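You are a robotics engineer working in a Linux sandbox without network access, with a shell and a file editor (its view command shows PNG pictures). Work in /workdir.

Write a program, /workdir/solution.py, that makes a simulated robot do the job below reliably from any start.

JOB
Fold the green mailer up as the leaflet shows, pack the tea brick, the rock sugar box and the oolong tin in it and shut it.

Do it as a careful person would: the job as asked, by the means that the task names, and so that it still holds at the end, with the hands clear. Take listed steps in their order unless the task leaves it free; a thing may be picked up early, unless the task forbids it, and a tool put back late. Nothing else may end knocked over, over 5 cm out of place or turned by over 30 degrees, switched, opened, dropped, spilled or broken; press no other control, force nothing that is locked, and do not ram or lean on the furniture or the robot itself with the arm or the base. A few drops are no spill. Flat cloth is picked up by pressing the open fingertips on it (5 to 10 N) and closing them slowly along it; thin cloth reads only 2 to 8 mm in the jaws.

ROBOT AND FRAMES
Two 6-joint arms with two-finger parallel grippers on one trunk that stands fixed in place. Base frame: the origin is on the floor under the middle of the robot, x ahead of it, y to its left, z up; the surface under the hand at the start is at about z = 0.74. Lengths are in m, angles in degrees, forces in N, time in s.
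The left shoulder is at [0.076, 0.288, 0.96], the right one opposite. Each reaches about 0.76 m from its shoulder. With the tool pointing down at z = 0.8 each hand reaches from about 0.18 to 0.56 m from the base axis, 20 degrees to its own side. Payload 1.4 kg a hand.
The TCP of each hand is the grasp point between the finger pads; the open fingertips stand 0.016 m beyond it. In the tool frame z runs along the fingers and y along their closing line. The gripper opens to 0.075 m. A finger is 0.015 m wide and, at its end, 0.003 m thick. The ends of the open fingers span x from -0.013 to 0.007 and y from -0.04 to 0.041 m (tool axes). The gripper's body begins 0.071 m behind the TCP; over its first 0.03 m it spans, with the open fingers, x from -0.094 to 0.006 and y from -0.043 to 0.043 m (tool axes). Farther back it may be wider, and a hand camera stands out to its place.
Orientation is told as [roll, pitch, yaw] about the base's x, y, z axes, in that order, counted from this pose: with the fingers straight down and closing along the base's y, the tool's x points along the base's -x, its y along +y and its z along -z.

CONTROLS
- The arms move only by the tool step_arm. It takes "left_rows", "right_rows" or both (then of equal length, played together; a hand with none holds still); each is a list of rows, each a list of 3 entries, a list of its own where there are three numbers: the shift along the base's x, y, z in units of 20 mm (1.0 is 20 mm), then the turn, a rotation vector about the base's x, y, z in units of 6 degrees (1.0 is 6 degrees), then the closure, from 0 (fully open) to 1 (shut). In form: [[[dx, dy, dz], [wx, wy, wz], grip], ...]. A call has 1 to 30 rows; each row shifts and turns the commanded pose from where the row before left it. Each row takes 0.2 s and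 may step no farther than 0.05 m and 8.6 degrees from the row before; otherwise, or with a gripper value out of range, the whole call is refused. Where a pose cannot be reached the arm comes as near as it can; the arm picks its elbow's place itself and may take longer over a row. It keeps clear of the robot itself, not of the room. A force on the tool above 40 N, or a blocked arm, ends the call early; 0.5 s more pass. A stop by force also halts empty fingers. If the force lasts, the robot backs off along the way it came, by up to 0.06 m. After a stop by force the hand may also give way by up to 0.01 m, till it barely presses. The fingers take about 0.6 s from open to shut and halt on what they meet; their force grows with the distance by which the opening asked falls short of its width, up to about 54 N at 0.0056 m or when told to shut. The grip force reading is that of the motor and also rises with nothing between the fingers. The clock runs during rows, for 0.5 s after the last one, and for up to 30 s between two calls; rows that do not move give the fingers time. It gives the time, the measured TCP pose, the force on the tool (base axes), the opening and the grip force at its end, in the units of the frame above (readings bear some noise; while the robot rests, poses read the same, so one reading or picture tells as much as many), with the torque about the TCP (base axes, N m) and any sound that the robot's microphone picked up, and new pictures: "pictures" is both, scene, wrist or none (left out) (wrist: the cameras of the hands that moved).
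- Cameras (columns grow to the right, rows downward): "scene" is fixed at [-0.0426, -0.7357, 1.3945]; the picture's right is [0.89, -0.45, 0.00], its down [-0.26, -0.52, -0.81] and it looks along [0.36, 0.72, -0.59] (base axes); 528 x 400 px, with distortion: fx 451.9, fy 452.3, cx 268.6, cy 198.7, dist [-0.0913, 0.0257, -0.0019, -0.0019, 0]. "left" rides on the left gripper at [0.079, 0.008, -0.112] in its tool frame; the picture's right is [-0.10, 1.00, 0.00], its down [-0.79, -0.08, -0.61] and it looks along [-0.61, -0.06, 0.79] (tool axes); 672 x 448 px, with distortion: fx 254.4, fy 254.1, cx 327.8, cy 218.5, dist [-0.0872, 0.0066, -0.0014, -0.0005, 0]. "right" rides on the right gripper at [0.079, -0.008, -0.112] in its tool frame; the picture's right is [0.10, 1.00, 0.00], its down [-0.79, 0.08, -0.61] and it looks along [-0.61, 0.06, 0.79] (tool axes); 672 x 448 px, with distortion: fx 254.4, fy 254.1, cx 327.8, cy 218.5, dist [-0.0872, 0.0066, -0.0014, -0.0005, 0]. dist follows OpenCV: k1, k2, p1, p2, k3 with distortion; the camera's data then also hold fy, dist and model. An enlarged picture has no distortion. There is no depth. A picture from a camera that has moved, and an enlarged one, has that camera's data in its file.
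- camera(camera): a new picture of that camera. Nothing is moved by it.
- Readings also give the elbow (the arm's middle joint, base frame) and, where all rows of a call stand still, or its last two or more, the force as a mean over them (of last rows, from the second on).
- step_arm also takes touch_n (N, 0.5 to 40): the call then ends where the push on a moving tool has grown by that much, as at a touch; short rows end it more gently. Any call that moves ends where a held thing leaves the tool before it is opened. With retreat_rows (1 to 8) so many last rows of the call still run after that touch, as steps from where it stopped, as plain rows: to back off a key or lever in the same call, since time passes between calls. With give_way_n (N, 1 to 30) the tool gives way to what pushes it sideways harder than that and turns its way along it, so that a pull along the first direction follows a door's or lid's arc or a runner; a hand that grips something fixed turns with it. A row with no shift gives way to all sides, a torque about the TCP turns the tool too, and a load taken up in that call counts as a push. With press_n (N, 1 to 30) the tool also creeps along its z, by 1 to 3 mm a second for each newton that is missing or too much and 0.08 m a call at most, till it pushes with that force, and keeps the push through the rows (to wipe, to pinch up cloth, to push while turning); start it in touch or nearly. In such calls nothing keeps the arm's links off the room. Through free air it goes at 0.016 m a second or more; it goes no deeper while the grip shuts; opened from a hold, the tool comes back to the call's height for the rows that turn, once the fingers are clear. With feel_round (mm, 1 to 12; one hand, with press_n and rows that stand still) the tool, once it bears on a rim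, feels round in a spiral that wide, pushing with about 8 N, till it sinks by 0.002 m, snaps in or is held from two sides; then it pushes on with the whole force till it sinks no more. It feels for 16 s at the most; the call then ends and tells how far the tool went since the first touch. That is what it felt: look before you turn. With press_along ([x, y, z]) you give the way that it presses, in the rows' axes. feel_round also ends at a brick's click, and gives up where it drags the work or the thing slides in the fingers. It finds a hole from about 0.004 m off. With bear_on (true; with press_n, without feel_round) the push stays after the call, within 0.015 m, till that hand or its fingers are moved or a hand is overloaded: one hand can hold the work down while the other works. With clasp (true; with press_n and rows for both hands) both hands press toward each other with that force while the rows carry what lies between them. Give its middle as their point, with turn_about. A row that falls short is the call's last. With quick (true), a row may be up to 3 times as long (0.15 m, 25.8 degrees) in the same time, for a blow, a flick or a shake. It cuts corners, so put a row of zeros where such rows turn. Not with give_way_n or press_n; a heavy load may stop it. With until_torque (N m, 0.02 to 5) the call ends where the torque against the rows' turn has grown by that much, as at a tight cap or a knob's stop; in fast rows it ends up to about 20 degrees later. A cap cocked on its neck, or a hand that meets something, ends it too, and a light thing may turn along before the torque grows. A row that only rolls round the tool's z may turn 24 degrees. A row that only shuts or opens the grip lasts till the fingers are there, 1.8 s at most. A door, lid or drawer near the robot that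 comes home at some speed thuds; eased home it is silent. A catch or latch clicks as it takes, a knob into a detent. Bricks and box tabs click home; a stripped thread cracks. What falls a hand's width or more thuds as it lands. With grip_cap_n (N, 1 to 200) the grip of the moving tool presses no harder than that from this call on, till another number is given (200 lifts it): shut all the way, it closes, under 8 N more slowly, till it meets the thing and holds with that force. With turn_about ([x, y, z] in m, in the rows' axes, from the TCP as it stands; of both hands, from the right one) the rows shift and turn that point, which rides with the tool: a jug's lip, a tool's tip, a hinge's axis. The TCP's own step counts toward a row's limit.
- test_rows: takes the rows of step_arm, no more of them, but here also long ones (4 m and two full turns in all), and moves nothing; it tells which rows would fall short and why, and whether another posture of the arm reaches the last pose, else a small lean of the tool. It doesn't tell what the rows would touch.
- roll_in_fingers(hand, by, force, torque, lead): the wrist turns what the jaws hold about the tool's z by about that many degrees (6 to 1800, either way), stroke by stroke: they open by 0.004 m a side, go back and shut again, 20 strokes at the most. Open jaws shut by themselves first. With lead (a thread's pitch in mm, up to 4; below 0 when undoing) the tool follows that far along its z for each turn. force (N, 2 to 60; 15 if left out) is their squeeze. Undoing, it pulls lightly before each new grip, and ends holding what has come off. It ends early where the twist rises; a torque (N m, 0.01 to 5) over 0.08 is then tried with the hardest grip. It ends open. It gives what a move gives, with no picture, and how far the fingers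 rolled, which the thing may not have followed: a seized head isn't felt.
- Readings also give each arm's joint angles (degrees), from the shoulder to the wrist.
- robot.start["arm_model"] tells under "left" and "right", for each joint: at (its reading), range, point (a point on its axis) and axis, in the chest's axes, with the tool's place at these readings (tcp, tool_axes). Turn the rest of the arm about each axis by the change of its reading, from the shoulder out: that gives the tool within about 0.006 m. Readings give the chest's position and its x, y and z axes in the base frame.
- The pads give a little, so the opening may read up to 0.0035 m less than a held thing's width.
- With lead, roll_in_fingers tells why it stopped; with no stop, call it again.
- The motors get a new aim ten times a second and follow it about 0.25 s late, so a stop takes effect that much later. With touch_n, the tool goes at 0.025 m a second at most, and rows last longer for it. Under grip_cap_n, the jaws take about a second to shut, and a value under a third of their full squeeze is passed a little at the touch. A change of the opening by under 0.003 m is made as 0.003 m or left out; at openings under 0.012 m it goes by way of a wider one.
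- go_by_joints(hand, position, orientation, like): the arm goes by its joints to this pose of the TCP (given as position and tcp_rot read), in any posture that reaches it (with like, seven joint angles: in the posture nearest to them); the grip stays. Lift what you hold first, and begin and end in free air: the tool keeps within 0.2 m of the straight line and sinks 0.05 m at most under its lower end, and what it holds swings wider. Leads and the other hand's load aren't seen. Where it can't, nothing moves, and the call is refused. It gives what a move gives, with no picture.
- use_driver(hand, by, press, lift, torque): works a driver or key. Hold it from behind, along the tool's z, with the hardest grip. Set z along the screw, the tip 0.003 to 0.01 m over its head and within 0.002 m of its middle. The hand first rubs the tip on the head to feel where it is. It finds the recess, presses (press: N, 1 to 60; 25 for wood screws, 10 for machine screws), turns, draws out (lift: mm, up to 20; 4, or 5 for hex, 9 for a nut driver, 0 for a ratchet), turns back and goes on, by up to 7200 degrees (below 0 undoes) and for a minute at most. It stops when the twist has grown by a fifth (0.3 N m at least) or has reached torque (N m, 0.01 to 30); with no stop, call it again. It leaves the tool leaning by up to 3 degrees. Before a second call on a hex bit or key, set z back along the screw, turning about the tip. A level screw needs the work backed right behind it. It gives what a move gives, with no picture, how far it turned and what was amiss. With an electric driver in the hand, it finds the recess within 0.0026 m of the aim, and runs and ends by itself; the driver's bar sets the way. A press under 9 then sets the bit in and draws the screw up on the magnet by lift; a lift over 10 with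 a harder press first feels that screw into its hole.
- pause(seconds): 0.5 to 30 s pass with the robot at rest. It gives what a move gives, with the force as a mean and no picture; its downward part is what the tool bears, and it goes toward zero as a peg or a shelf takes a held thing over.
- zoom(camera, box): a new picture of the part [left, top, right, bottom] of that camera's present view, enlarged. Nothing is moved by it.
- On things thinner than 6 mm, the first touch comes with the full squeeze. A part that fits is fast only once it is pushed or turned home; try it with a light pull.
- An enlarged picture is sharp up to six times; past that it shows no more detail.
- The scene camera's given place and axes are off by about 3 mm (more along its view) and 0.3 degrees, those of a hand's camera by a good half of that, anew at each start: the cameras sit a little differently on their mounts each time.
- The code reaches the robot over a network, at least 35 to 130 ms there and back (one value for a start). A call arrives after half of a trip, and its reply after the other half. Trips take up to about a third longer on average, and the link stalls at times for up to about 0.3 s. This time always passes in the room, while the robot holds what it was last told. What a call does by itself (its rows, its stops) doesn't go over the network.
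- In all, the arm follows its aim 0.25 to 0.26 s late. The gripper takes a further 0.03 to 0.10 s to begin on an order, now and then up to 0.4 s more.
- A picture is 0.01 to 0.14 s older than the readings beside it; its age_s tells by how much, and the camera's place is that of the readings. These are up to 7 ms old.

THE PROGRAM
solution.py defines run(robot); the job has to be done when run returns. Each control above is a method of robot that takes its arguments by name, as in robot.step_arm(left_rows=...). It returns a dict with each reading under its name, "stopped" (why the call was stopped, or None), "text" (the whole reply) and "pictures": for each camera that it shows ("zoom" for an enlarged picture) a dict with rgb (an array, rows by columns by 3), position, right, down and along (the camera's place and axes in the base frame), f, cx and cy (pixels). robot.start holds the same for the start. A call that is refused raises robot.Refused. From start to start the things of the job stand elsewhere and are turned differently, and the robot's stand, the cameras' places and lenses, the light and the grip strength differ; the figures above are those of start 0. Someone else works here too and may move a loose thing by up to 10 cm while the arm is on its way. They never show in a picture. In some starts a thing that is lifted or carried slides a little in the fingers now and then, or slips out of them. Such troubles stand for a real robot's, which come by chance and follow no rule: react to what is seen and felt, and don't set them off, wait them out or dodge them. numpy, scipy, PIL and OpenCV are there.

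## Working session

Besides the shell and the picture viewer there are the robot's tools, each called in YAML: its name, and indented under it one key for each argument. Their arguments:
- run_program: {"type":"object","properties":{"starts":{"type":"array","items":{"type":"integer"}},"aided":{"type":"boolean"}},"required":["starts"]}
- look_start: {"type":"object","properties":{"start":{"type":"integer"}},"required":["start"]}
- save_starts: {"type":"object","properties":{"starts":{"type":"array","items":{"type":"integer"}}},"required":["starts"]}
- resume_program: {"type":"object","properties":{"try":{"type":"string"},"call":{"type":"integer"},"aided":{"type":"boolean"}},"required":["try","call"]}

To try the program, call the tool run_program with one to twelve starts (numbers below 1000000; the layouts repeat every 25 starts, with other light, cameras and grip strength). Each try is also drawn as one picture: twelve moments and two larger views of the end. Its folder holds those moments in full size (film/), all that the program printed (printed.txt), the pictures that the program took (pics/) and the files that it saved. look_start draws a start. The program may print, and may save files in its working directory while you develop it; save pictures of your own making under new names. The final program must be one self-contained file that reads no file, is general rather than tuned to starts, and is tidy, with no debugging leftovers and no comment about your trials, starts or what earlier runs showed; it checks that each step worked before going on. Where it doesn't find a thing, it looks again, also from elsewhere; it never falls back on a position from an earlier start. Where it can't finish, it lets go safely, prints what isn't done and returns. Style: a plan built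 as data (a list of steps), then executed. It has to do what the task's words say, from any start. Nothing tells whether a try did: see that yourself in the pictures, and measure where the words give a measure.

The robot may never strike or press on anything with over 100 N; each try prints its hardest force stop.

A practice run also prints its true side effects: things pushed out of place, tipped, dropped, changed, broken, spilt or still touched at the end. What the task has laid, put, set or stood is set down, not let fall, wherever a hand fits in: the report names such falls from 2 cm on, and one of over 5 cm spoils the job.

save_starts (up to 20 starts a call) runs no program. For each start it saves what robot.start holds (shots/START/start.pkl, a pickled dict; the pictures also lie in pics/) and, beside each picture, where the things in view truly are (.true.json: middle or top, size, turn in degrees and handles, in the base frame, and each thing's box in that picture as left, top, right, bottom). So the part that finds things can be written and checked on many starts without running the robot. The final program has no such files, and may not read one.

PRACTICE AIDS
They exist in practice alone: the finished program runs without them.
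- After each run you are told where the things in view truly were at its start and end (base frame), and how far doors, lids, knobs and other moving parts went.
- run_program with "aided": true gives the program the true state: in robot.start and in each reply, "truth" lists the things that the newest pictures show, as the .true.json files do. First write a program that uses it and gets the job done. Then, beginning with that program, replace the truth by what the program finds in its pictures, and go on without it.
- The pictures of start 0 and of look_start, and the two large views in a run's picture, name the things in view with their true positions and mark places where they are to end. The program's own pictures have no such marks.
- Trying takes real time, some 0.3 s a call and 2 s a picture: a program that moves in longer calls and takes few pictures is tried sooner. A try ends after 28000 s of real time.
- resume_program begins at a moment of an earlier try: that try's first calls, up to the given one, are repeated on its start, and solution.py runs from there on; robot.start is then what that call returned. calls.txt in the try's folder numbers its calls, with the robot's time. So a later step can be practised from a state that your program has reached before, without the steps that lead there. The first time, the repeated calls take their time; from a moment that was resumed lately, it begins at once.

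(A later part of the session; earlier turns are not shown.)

View /workdir/view/a.png

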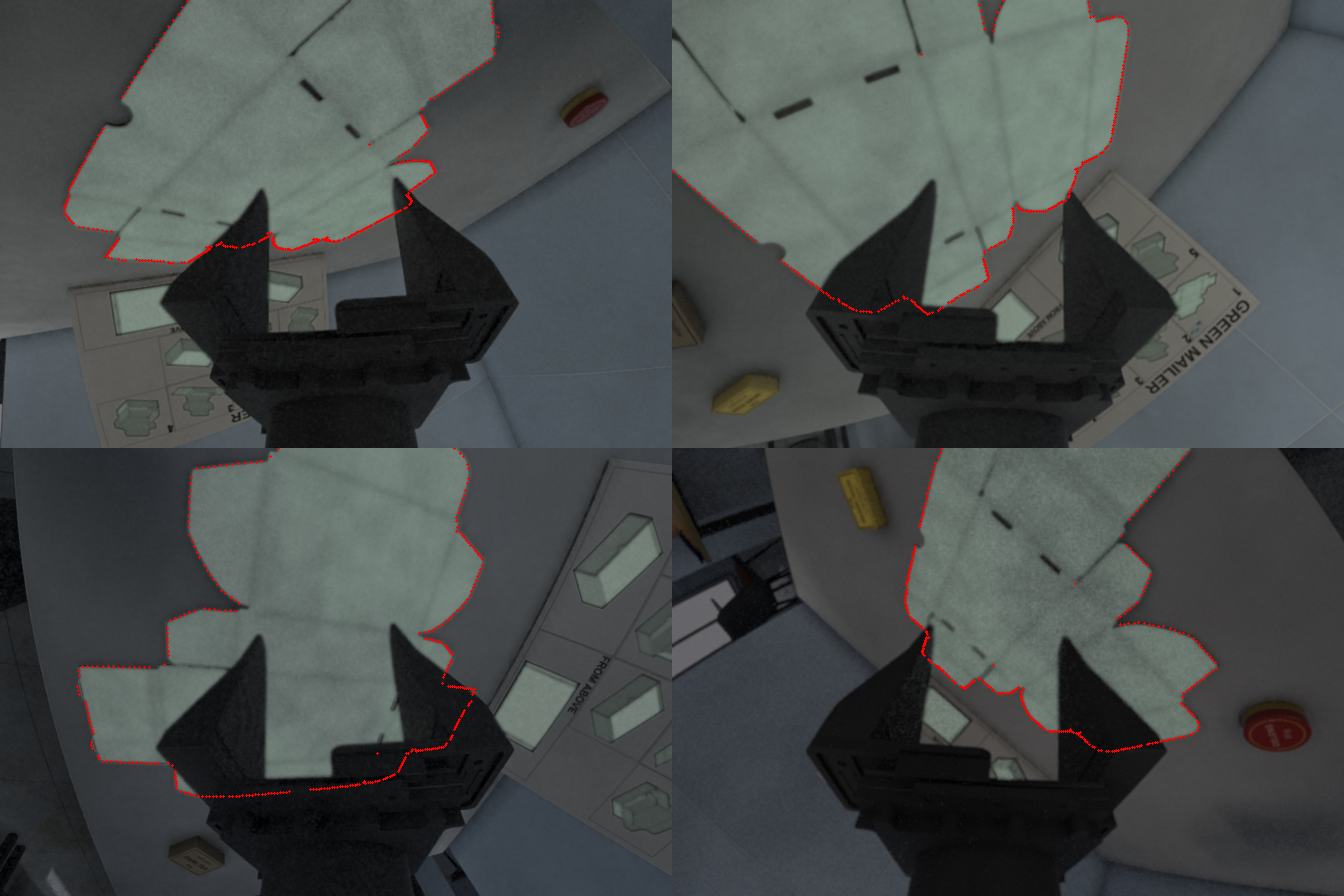

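```bash
cd /workdir; ls; ls src dev runs; cat src/a_geom.py
```

```text
dev
pics
runs
shots
solution.py
src
start0
view
dev:
base.py
cal0.pkl
cal0.py
cal1.py
cal2.py
cal21.pkl
cal4.pkl
e1.py
e10.py
e11.py
e2.py
e3.py
e4.py
e5.py
e6.py
e7.py
e8.py
e9.py
kin.py
kin0.py
lay.py
mock.py
mont.py
rb.py
rect.py
rect2.py
stiff.py
summ.py

runs:
003_start0
004_start8
005_start8
006_start8
007_start0
007_start21
007_start4
008_start21
009_start21
010_start21
011_start21
012_start0
013_start0
014_start0
015_start0
016_start4
017_start0
018_start4
019_start4
020_start21
021_start21
022_start21
023_start21
024_start21
025_start21

src:
a_geom.py
c_box.py
"""Fold the green mailer, pack the tea brick, the rock sugar box and the oolong tin, and shut it.

Lengths are in mm, angles in degrees, forces in N. A pose is a 4 x 4 matrix in the base frame.
"""
import copy
from collections import namedtuple

import cv2
import numpy as np
from scipy import ndimage
from scipy.optimize import least_squares
from scipy.spatial import cKDTree

TABLE = 740.0
HANDS = ("left", "right")
SIDE = {"left": 1, "right": -1}


class Trouble(Exception):
    """A step did not come out as it should."""


# ---------------------------------------------------------------- geometry

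DOWN = np.diag([-1.0, 1.0, -1.0])


def turn(vector):
    return cv2.Rodrigues(np.radians(np.asarray(vector, float)))[0]


def turn_of(R):
    skew = np.array([R[2, 1] - R[1, 2], R[0, 2] - R[2, 0], R[1, 0] - R[0, 1]]) / 2
    sine, cosine = np.linalg.norm(skew), (np.trace(R) - 1) / 2
    if cosine < -0.99:
        return np.degrees(cv2.Rodrigues(np.ascontiguousarray(R))[0].ravel())
    return np.degrees(skew * np.arctan2(sine, cosine) / max(sine, 1e-12))


def rx(angle):
    return turn([angle, 0, 0])


def ry(angle):
    return turn([0, angle, 0])


def rz(angle):
    return turn([0, 0, angle])


def sin(angle):
    return np.sin(np.radians(angle))


def cos(angle):
    return np.cos(np.radians(angle))


def heading(vector):
    return np.degrees(np.arctan2(vector[1], vector[0]))


def wrap(angle, period=360):
    return (angle + period / 2) % period - period / 2


def pose(position=(0, 0, 0), R=np.eye(3)):
    T = np.eye(4)
    T[:3, :3], T[:3, 3] = R, position
    return T


def inverse(T):
    return pose(-T[:3, :3].T @ T[:3, 3], T[:3, :3].T)


def apply(T, points):
    return np.asarray(points, float) @ T[:3, :3].T + T[:3, 3]


def about(point, R):
    """The motion that turns by R round the point."""
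    return pose(point - R @ point, R)


def blend(A, B, share):
    R = turn(share * turn_of(B[:3, :3] @ A[:3, :3].T)) @ A[:3, :3]
    return pose(A[:3, 3] + share * (B[:3, 3] - A[:3, 3]), R)


def gap(A, B):
    """Distance and angle between two poses."""
    return np.linalg.norm(A[:3, 3] - B[:3, 3]), np.linalg.norm(turn_of(A[:3, :3] @ B[:3, :3].T))


def span(start, end, step):
    return np.linspace(start, end, int(np.ceil(abs(end - start) / step)) + 1)


# ---------------------------------------------------------------- arm kinematics

JOINT_LOW = np.array([-148, -88, 2, -88, 2, -118.0])
JOINT_HIGH = np.array([173, 118, 175, 88, 178, 118.0])
JOINT_SPRING = np.array([80, 80, 80, 10, 10, 10.0])      # N m per radian
JOINT_STICK = np.array([0.08, 0.33, 0.25, 0.2, 0.15, 0.12])  # lag that friction leaves
TIP = pose([-1, 0, 16])                                   # between the fingertips, from the TCP
FULL_OPEN = 75.0


def links(hand, q):
    """Frames of the six joints and of the TCP."""
    s = SIDE[hand]
    frames = [pose([60, 300 * s, 960], rz(-s * q[0]))]
    for step in (pose([20, 0, 0], ry(q[1])), pose([0, 0, 264], ry(q[2] - 90)),
                 pose([245, 0, 60], ry(q[3] - 90)), pose([0, 0, -74], rx(s * (q[4] - 90))),
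                 pose(R=rz(s * q[5])), pose([-44, 0, -166.3], DOWN)):
        frames.append(frames[-1] @ step)
    return frames


def joints_for(hand, tcp):
    """Joint angles for a TCP pose, and the room they leave to the limits (below 0: out of reach)."""
    s = SIDE[hand]
    wrist = apply(tcp, [-44, 0, -166.3]) - [60, 300 * s, 960]
    swing = heading(wrist)
    M = rz(-swing) @ tcp[:3, :3] @ DOWN
    pitch = heading([M[2, 2], M[0, 2]])
    out = np.hypot(wrist[0], wrist[1]) - 20 + 74 * sin(pitch)
    up = wrist[2] + 74 * cos(pitch)
    upper, fore, reach = 264, np.hypot(245, 60), np.hypot(out, up)
    bend = np.degrees(np.arccos(np.clip((reach ** 2 - upper ** 2 - fore ** 2) / (2 * upper * fore), -1, 1)))
    shoulder = heading([up, out]) - heading([upper + fore * cos(bend), fore * sin(bend)])
    elbow = bend + heading([245, 60])
    q = np.array([-s * swing, shoulder, elbow, pitch + 180 - shoulder - elbow,
                  90 - s * np.degrees(np.arcsin(np.clip(M[1, 2], -1, 1))), s * heading([M[1, 1], M[1, 0]])])
    return q, min((q - JOINT_LOW).min(), (JOINT_HIGH - q).min(), (upper + fore - reach) / 2)


def deflection(hand, q, point, force):
    """How far beyond q the joints must aim for the tool to push with this force at this point."""
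    s, frames = SIDE[hand], links(hand, q)
    axes = np.array([F[:3, k] * sign for F, k, sign in zip(frames, (2, 1, 1, 1, 0, 2), (-s, 1, 1, 1, s, s))])
    arms = (point - np.array([F[:3, 3] for F in frames[:6]])) / 1000
    return np.degrees(np.cross(axes, arms) @ force / JOINT_SPRING)
```

```bash
cd /workdir; cat src/c_box.py; cat dev/rb.py
```

```text
# ---------------------------------------------------------------- the mailer
# Its frame: origin under the middle of the base, x to the right side wall, y to the lid.

CARD = 2.7
HALF_LENGTH, HALF_WIDTH, HEIGHT = 98.0, 58.8, 58.4
Panel = namedtuple("Panel", "name parent hinge axis outline")


def cut_panels():
    """The panels of the flat blank. In an outline, the edge that leaves a corner (x, y, 0) is a crease."""
    def both_halves(half):
        mirrored = [(-x, y) + tuple(before[2:]) for (x, y, *_), before in zip(half[::-1], half[-2::-1] + [(0, 0, 0)])]
        return half + mirrored

    panels = [
        Panel("base", None, (0, 0), (0, 0), [(98, -59, 0), (98, 58.6, 0), (-98, 58.6, 0), (-98, -59, 0)]),
        Panel("front", "base", (0, -59), (-1, 0),
              both_halves([(0, -107), (7, -109.5), (10.5, -117.6), (95, -117.6, 0), (96, -59, 0)])),
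        Panel("back", "base", (0, 58.6), (1, 0), [(96, 58.6, 0), (96, 116.6, 0), (-96, 116.6, 0), (-96, 58.6, 0)]),
        Panel("lid", "back", (0, 116.6), (1, 0), [(88, 116.6, 0), (88, 231.6, 0), (-88, 231.6, 0), (-88, 116.6, 0)]),
        Panel("flap", "lid", (0, 231.6), (1, 0),
              both_halves([(83.3, 231.6), (83.3, 262), (80, 273), (72, 281.5), (60.5, 284.3), (0, 284.3)])),
    ]
    right_side = [
        Panel("front ear", "front", (96, 0), (0, -1),
              [(96, -116), (125.5, -114), (150.6, -99.5), (150.6, -66), (147, -63), (96, -62.5, 0)]),
        Panel("back ear", "back", (96, 0), (0, -1),
              [(96, 62.5), (147, 63), (150.8, 66), (150.8, 99), (126.5, 113), (96, 115, 0)]),
        Panel("wall", "base", (98, 0), (0, -1), [(98, -60.5), (156.6, -60.5, 0), (156.6, 60.5), (98, 60.5, 0)]),
        Panel("top", "wall", (156.6, 0), (0, -1), [(156.6, -57), (163, -56.6, 0), (163, 56.6), (156.6, 57, 0)]),
        Panel("inner", "top", (163, 0), (0, -1),
              [(163, -56.6), (220.7, -53.3), (220.7, -42), (224.3, -40), (224.3, -23), (220.7, -21), (220.7, 21),
               (224.3, 23), (224.3, 40), (220.7, 42), (220.7, 53.3), (163, 56.6, 0)]),
        Panel("wing", "lid", (88, 0), (0, -1),
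              [(88, 118), (93.8, 120.3), (105.5, 126), (113, 131.7), (127, 149), (137.3, 168.3), (137.3, 208.3),
               (88, 225.7, 0)]),
    ]
    shared = {p.name for p in panels}
    for side, s in (("right", 1), ("left", -1)):
        for p in right_side:
            panels.append(Panel(f"{side} {p.name}", p.parent if p.parent in shared else f"{side} {p.parent}",
                                (s * p.hinge[0], 0), (0, -s), [(s * c[0],) + c[1:] for c in p.outline]))
    return panels


PANELS = cut_panels()
INDEX = {p.name: i for i, p in enumerate(PANELS)}
MAP_CORNER = np.array([-240, -130])


def chart_panels():
    """A 1 mm map of the blank (panel number + 1), points along all edges, and which crease moves which panel."""
    chart = np.zeros((430, 480), np.uint8)
    moves = np.zeros((len(PANELS), len(PANELS)))
    edges = []
    for i, p in enumerate(PANELS):
        corners = np.array([c[:2] for c in p.outline], float)
        cv2.fillPoly(chart, [np.round((corners - MAP_CORNER) * 8).astype(np.int32)], i + 1, shift=3)
        if p.parent:
            moves[i] = moves[INDEX[p.parent]]
            moves[i, i] = 1
        winding = np.sign(cv2.contourArea(corners.astype(np.float32), True))
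        for corner, a, b in zip(p.outline, corners, np.roll(corners, -1, 0)):
            length = np.linalg.norm(b - a)
            for d in np.arange(3, length - 2, 4) if length > 9 else ():
                along = (b - a) / length
                edges.append([i, len(corner) == 2, *(a + d * along), winding * along[1], -winding * along[0]])
    return chart, moves, np.array(edges)


CHART, MOVES, EDGES = chart_panels()
EDGE_PANEL, EDGE_IS_CUT = EDGES[:, 0].astype(int), EDGES[:, 1] > 0


def panel_at(points):
    """The number of the panel at these points of the flat blank, -1 beside it."""
    cell = np.round(np.clip(points[..., :2] - MAP_CORNER, 0, [479, 429])).astype(int)
    return CHART[cell[..., 1], cell[..., 0]].astype(int) - 1


class Mailer:
    """Where the mailer lies and how far each crease is folded."""

    def __init__(self, where):
        self.pose = where
        self.angles = np.zeros(len(PANELS))

    def __getitem__(self, name):
        return self.angles[INDEX[name]]

    def __setitem__(self, name, angle):
        self.angles[INDEX[name]] = angle

    @property
    def yaw(self):
        return heading(self.pose[:, 0])

    def level(self):
        """Its frame with the base flat on the table."""
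        return pose([*self.pose[:2, 3], TABLE], rz(self.yaw))

    def frames(self):
        """For each panel, the motion from the flat blank to the base frame."""
        out = [self.pose]
        for p, angle in zip(PANELS[1:], self.angles[1:]):
            out.append(out[INDEX[p.parent]] @ about(np.array([*p.hinge, CARD / 2]), turn(angle * np.array([*p.axis, 0]))))
        return np.array(out)

    def cloud(self):
        """Points spread over all of the card."""
        grid = np.mgrid[-224:225:8, -116:285:8].reshape(2, -1).T
        flat = np.vstack([grid[panel_at(grid) >= 0], EDGES[:, 2:4]])
        frames = self.frames()[np.r_[panel_at(flat[:-len(EDGES)]), EDGE_PANEL]]
        return np.einsum("nij,nj->ni", frames[:, :3, :2], flat) + frames[:, :3, 2] * CARD / 2 + frames[:, :3, 3]


# ---------------------------------------------------------------- pictures

GRIPPER_IN_VIEW = np.array([(328, 186), (300, 215), (255, 262), (205, 285), (190, 448), (466, 448), (451, 285),
                            (401, 262), (356, 215)])


def camera_pose(picture):
    U, _, V = np.linalg.svd(np.array([picture["right"], picture["down"], picture["along"]]).T)
    return pose(np.array(picture["position"]) * 1000, U @ V)


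class View:
    """A picture with the place of its camera."""

    def __init__(self, picture, where, doubt):
        self.picture, self.pose, self.doubt = picture, where, doubt
        self.rgb = cv2.GaussianBlur(picture["rgb"].astype(np.float32), (0, 0), 0.7)
        red, green, blue = np.moveaxis(self.rgb, 2, 0)
        self.green = (green - 0.7 * red - 0.3 * blue) / (self.rgb.mean(2) + 12)
        self.blind = np.zeros(red.shape, np.float32)

    def pixels(self, points):
        c, local = self.picture, apply(inverse(self.pose), points)
        depth = np.maximum(local[..., 2], 1.0)
        x, y = local[..., 0] / depth, local[..., 1] / depth
        if c.get("dist") is not None:
            k1, k2, p1, p2, _ = c["dist"]
            r = np.minimum(x * x + y * y, 3.5)
            k = 1 + k1 * r + k2 * r * r
            x, y = x * k + 2 * p1 * x * y + p2 * (r + 2 * x * x), y * k + p1 * (r + 2 * y * y) + 2 * p2 * x * y
        return np.stack([c["f"] * x + c["cx"], c.get("fy", c["f"]) * y + c["cy"]], -1)

    def read(self, layer, pixels):
        """The layer's values at a 2-D array of pixels; NaN where the camera can't see."""
        grid = pixels.astype(np.float32)
        values = cv2.remap(layer, grid, None, cv2.INTER_LINEAR)
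        values[cv2.remap(self.blind, grid, None, cv2.INTER_LINEAR, borderValue=1) > 0] = np.nan
        return values


def nearest_card(frames, eye, points):
    """How far along each sight line (1 is at the point) the first card lies; inf where there is none."""
    R, origin = frames[:, :3, :3], frames[:, :3, 3]
    start = np.einsum("pji,pj->pi", R, eye - origin)[:, None]
    ray = (points - eye) @ R
    share = (CARD / 2 - start[..., 2]) / np.where(abs(ray[..., 2]) < 1e-6, 1e-6, ray[..., 2])
    hit = (panel_at(start + share[..., None] * ray) == np.arange(len(frames))[:, None]) & (share > 0)
    return np.where(hit, share, np.inf).min(0)


def green_borders(mailer, view):
    """Where green should end in the view: at the outline, and at cut edges that show their brown inside."""
    frames, eye = mailer.frames(), view.pose[:3, 3]
    R, origin = frames[EDGE_PANEL, :3, :3], frames[EDGE_PANEL, :3, 3]
    middle = np.einsum("nij,nj->ni", R[..., :2], EDGES[:, 2:4]) + R[..., 2] * CARD / 2 + origin
    outward = np.einsum("nij,nj->ni", R[..., :2], EDGES[:, 4:6])
    sight = eye - middle
    distance = np.linalg.norm(sight, axis=1)
    face = R[..., 2] * np.sign((sight * R[..., 2]).sum(1))[:, None]
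    points = middle + face * CARD / 2
    across = np.cross(np.cross(face, outward), sight)
    across *= (np.sign((across * outward).sum(1)) / (np.linalg.norm(across, axis=1) + 1e-9))[:, None]
    pixel = distance / view.picture["f"]
    brown = EDGE_IS_CUT & (-(across * face).sum(1) * CARD > 1.2 * pixel)
    beyond = nearest_card(frames, eye, points + across * (CARD + 2 * pixel)[:, None])
    within = nearest_card(frames, eye, points - outward * 1.5)
    wide = (across * outward).sum(1) > 0.12
    shown = wide & (within > 1 - 2 / distance) & (np.isinf(beyond) | brown & (beyond > 1 + 1.5 / distance))
    shown &= apply(inverse(view.pose), points)[:, 2] > 40
    points, across = points[shown], across[shown]
    at = view.pixels(points)
    along = view.pixels(points + np.cross(face, outward)[shown]) - at
    normal = along[:, ::-1] * [1, -1] / (np.linalg.norm(along, axis=1)[:, None] + 1e-9)
    normal *= np.sign(((view.pixels(points + across) - at) * normal).sum(1))[:, None]
    return points, EDGE_PANEL[shown], at, normal


def border_offsets(view, at, normal, reach):
    """For each expected border: how many pixels further out green really ends, and whether that is found or seen."""
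    steps = np.arange(-reach - 3, reach + 3.1, 0.5)
    profile = view.read(view.green, at[:, None] + steps[:, None] * normal[:, None])
    drop = np.nan_to_num(-ndimage.gaussian_filter1d(profile, 1.6, axis=1, order=1))
    weighed = np.minimum(drop, 0.04 + 0.2 * drop) * (1 - 0.5 * (steps / (reach + 3)) ** 2)
    k, i = 6 + weighed[:, 6:-6].argmax(1), np.arange(len(at))
    before, peak, after = drop[i, k - 1], drop[i, k], drop[i, k + 1]
    offset = steps[k] + np.clip(0.25 * (before - after) / np.minimum(before - 2 * peak + after, -1e-6), -0.5, 0.5)
    found = (peak > 0.015) & (profile[i, k - 4] > GREEN) & (abs(steps[k]) < reach)
    return offset, found, ~np.isnan(profile[:, len(steps) // 2])


GREEN = 0.17
Fit = namedtuple("Fit", "mailer views spread support misfit")


def fit_mailer(guess, views, pose_doubt, angle_doubt, reaches):
    """Move the model, and the cameras within their doubt, till its borders lie on those in the pictures."""
    mailer, views, count = copy.deepcopy(guess), [copy.copy(v) for v in views], len(PANELS)
    doubt = np.concatenate([pose_doubt, angle_doubt] + [np.repeat(v.doubt, 3) for v in views]) + 1e-4
    moved = np.zeros(len(doubt))
    for reach in reaches:
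        frames = mailer.frames()
        axes = np.array([F[:3, :2] @ p.axis for F, p in zip(frames, PANELS)])
        pivots = np.array([apply(F, [*p.hinge, CARD / 2]) for F, p in zip(frames, PANELS)])
        rows, errors, seen = [np.zeros((0, len(doubt)))], [np.zeros(0)], 0
        for k, view in enumerate(views):
            points, panel, at, normal = green_borders(mailer, view)
            if not len(points):
                continue
            offset, found, visible = border_offsets(view, at, normal, reach)
            seen += visible.sum()
            points, panel, at, normal = points[found], panel[found], at[found], normal[found]
            slope = np.stack([((view.pixels(points + d) - at) * normal).sum(1) for d in np.eye(3)], 1)
            J = np.zeros((len(points), len(doubt)))
            J[:, :3], J[:, 3:6] = slope, np.radians(np.cross(points - mailer.pose[:3, 3], slope))
            J[:, 6:6 + count] = np.radians(np.einsum("npi,ni->np", np.cross(axes, points[:, None] - pivots), slope)) * MOVES[panel]
            first = 6 + count + 6 * k
            J[:, first:first + 6] = -np.hstack([slope, np.radians(np.cross(points - view.pose[:3, 3], slope))])
            rows.append(J)
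            errors.append(offset[found])
        J, error, step = np.vstack(rows), np.concatenate(errors), np.zeros(len(doubt))
        for scale in np.geomspace(reach / 2, max(reach / 8, 0.6), 6):
            weight = 1 / (1 + ((error - J @ step) / scale) ** 2) / (2 * scale) ** 2
            normal_matrix = J.T @ (J * weight[:, None]) + np.diag(doubt ** -2)
            step = np.linalg.solve(normal_matrix, J.T @ (weight * error) - moved / doubt ** 2)
        moved += step
        mailer.pose = pose(mailer.pose[:3, 3] + step[:3], turn(step[3:6]) @ mailer.pose[:3, :3])
        mailer.angles += step[6:6 + count]
        for view, d in zip(views, step[6 + count:].reshape(-1, 6)):
            view.pose = pose(view.pose[:3, 3] + d[:3], turn(d[3:]) @ view.pose[:3, :3])
    left = abs(error - J @ step)
    return Fit(mailer, views, np.linalg.inv(normal_matrix), (left < 1.2).sum(), 1 - (left < 1.2).sum() / max(seen, 1))


AXI=[2,1,1,1,0,2]
def lerp(A,B,s): return pose(A[:3,3]*(1-s)+B[:3,3]*s,rotv(logr(B[:3,:3]@A[:3,:3].T)*s)@A[:3,:3])
KQ=np.array([80,80,80,10,10,10.])
TIP=pose([-1,0,16])
class Rb:
    """poses are true fingertip poses"""
    def __init__(s,robot,off):
        s.r=robot; s.last=robot.start; s.log=[]; s.off=off
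        s.cmd={h:meas(s.last,h) for h in HANDS}
        s.aim={h:s.at(h) for h in HANDS}
        s.grip={h:float(np.clip(1-s.last[h+'_gripper_width']/0.075,0,1)) for h in HANDS}
        s.F={h:np.zeros(3) for h in HANDS};s.pt={h:np.zeros(3) for h in HANDS};s.quiet=False;s.B=np.eye(4);s.n=0
    def at(s,h): return fk(h,ik(h,meas(s.last,h))[0]+s.off[h])@TIP
    def raw(s,h,T,F):
        q,m=ik(h,T@inv(TIP));q=q-s.off[h]+np.degrees(jac(h,q,app(T,s.pt[h]))[:3].T@F/KQ)
        if min((q-QLO).min(),(QHI-q).min())<1 or m<-8: print('LIMIT',h,q)
        return fk(h,q)
    def play(s,paths,pictures='none',hold=0,**kw):
        n=max(len(p) for p in paths.values())+hold;a={}
        for h,p in paths.items():
            rows=[];A=s.cmd[h]
            for i in range(n):
                T,g,F=p[min(i,len(p)-1)];C=s.raw(h,T,F)
                rows.append([((C[:3,3]-A[:3,3])/20).tolist(),(logr(C[:3,:3]@A[:3,:3].T)/6).tolist(),float(g)]);A=C
            a[h+'_rows']=rows;s.cmd[h]=A;s.aim[h]=T;s.grip[h]=g;s.F[h]=F
        for i in range(0,n,30):
            s.last=s.r.step_arm(**{k:x[i:i+30] for k,x in a.items()},pictures=pictures if i+30>=n else 'none',**kw);s.n+=1
            x=[k+': '+str(v) for k,v in s.last.items() if 'reach' in k]
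            if s.last['stopped'] or x:
                print('STOP',s.last['stopped'],x)
                for h in paths: s.cmd[h]=meas(s.last,h);s.aim[h]=s.at(h);s.F[h]=np.zeros(3)
                break
        s.log.append(dict(s.last)|{'cmd':dict(s.cmd),'aim':dict(s.aim)})
        if not s.quiet:
            print('#%d'%s.n,*[f"{h[0]} aim {app(inv(s.B),s.aim[h][:3,3])} err {s.B[:3,:3].T@(s.at(h)[:3,3]-s.aim[h][:3,3])} F {s.B[:3,:3].T@s.last[h+'_ft_force']} w {s.last[h+'_gripper_width']*1e3:.1f} |" for h in paths],s.angles(),*[v for k,v in s.last.items() if 'sound' in k or 'heard' in k])
        return s.last
    def line(s,h,Ts,g=None,v=40,w=7):
        A=s.aim[h];F0=s.F[h];g=s.grip[h] if g is None else g;P=[]
        for T in (Ts if isinstance(Ts,list) else [Ts]):
            F=np.zeros(3)
            if isinstance(T,tuple): T,F=T[0],s.B[:3,:3]@np.array(T[1],float)
            n=max(1,int(np.ceil(max(np.linalg.norm(F-F0)/4,np.linalg.norm(T[:3,3]-A[:3,3])/v,np.linalg.norm(logr(T[:3,:3]@A[:3,:3].T))/w))))
            P+=[(lerp(A,T,(i+1)/n),g,F0+(F-F0)*(i+1)/n) for i in range(n)];A=T;F0=F
        return P
    def go(s,v=40,w=6,g={},**kw):
        return s.play({h:s.line(h,kw.pop(h),g.get(h),v,w) for h in HANDS if h in kw},**kw)
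    def truth(s,rep=None):
        t=(rep or s.last).get('truth') or []
        return {x['name'].replace('green mailer ',''):x for x in (t['things'] if isinstance(t,dict) else t)}
    def angles(s,rep=None):
        T=s.truth(rep);o=' '.join('%s=%.0f'%(''.join(w[0] for w in n.split()),x['now']) for n,x in sorted(T.items()) if abs(x.get('now',0))>.5)
        if 'green mailer' in T: m=T['green mailer'];o+=' box%s y%s t%s'%(app(inv(s.B),np.array(m['centre'])*1e3).round(),m['yaw'],m['tilt'])
        return o
    def snap(s,name,P=None,half=90):
        sc=s.r.start['pictures'].get('scene') or SC
        u=pix(sc,app(inv(campose(sc)),app(s.B,[0,0,30] if P is None else P)))
        r=s.r.zoom(camera='scene',box=[int(max(0,u[0]-half)),int(max(0,u[1]-half*.75)),int(min(528,u[0]+half)),int(min(400,u[1]+half*.75))]);s.n+=1
        Image.fromarray(np.clip(r['pictures']['zoom']['rgb']*1.3,0,255).astype(np.uint8)).save(name+'.png');print('#%d'%s.n,name,s.angles(r))
    def save(s): pickle.dump(s.log,open('log.pkl','wb'))
OFF21={'left':np.array([-2.06,1.86,-2.2,5.14,-1.95,-2.69]),'right':np.array([.31,-.21,.7,-1.02,.49,-1.59])}
B21=pose([492,-70,740],Rz(2))
def wsnap(b,h,name,half=56):
    r=b.r.zoom(camera=h,box=[328-half+(-5 if h=='left' else 5),195-half*2//3,328+half+(-5 if h=='left' else 5),195+half*2//3]);b.n+=1
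    Image.fromarray(np.clip(r['pictures']['zoom']['rgb']*1.3,0,255).astype(np.uint8)).save(name+'.png')
OFF0={'left':np.array([-.84,2.01,-2.27,5.33,2.28,-2.78]),'right':np.array([.57,-.17,1.15,-2.24,1.44,1.62])}
B0=pose([400,-20,740],Rz(-37))
def reB(b):
    m=b.truth().get('green mailer')
    if m: b.B=pose([m['centre'][0]*1e3,m['centre'][1]*1e3,740],Rz(m['yaw']))
OFF4={'left':np.array([-1.18,1.54,-1.84,3.11,-.41,-1.51]),'right':np.array([.36,-.45,1.54,-2.37,.22,-1.43])}
B4=pose([446,29,740],Rz(-128))
def wpic(b,h,name,box=(178,60,478,260)):
    r=b.r.zoom(camera=h,box=list(box));b.n+=1
    Image.fromarray(np.clip(r['pictures']['zoom']['rgb']*1.3,0,255).astype(np.uint8)).save(name+'.png')
```

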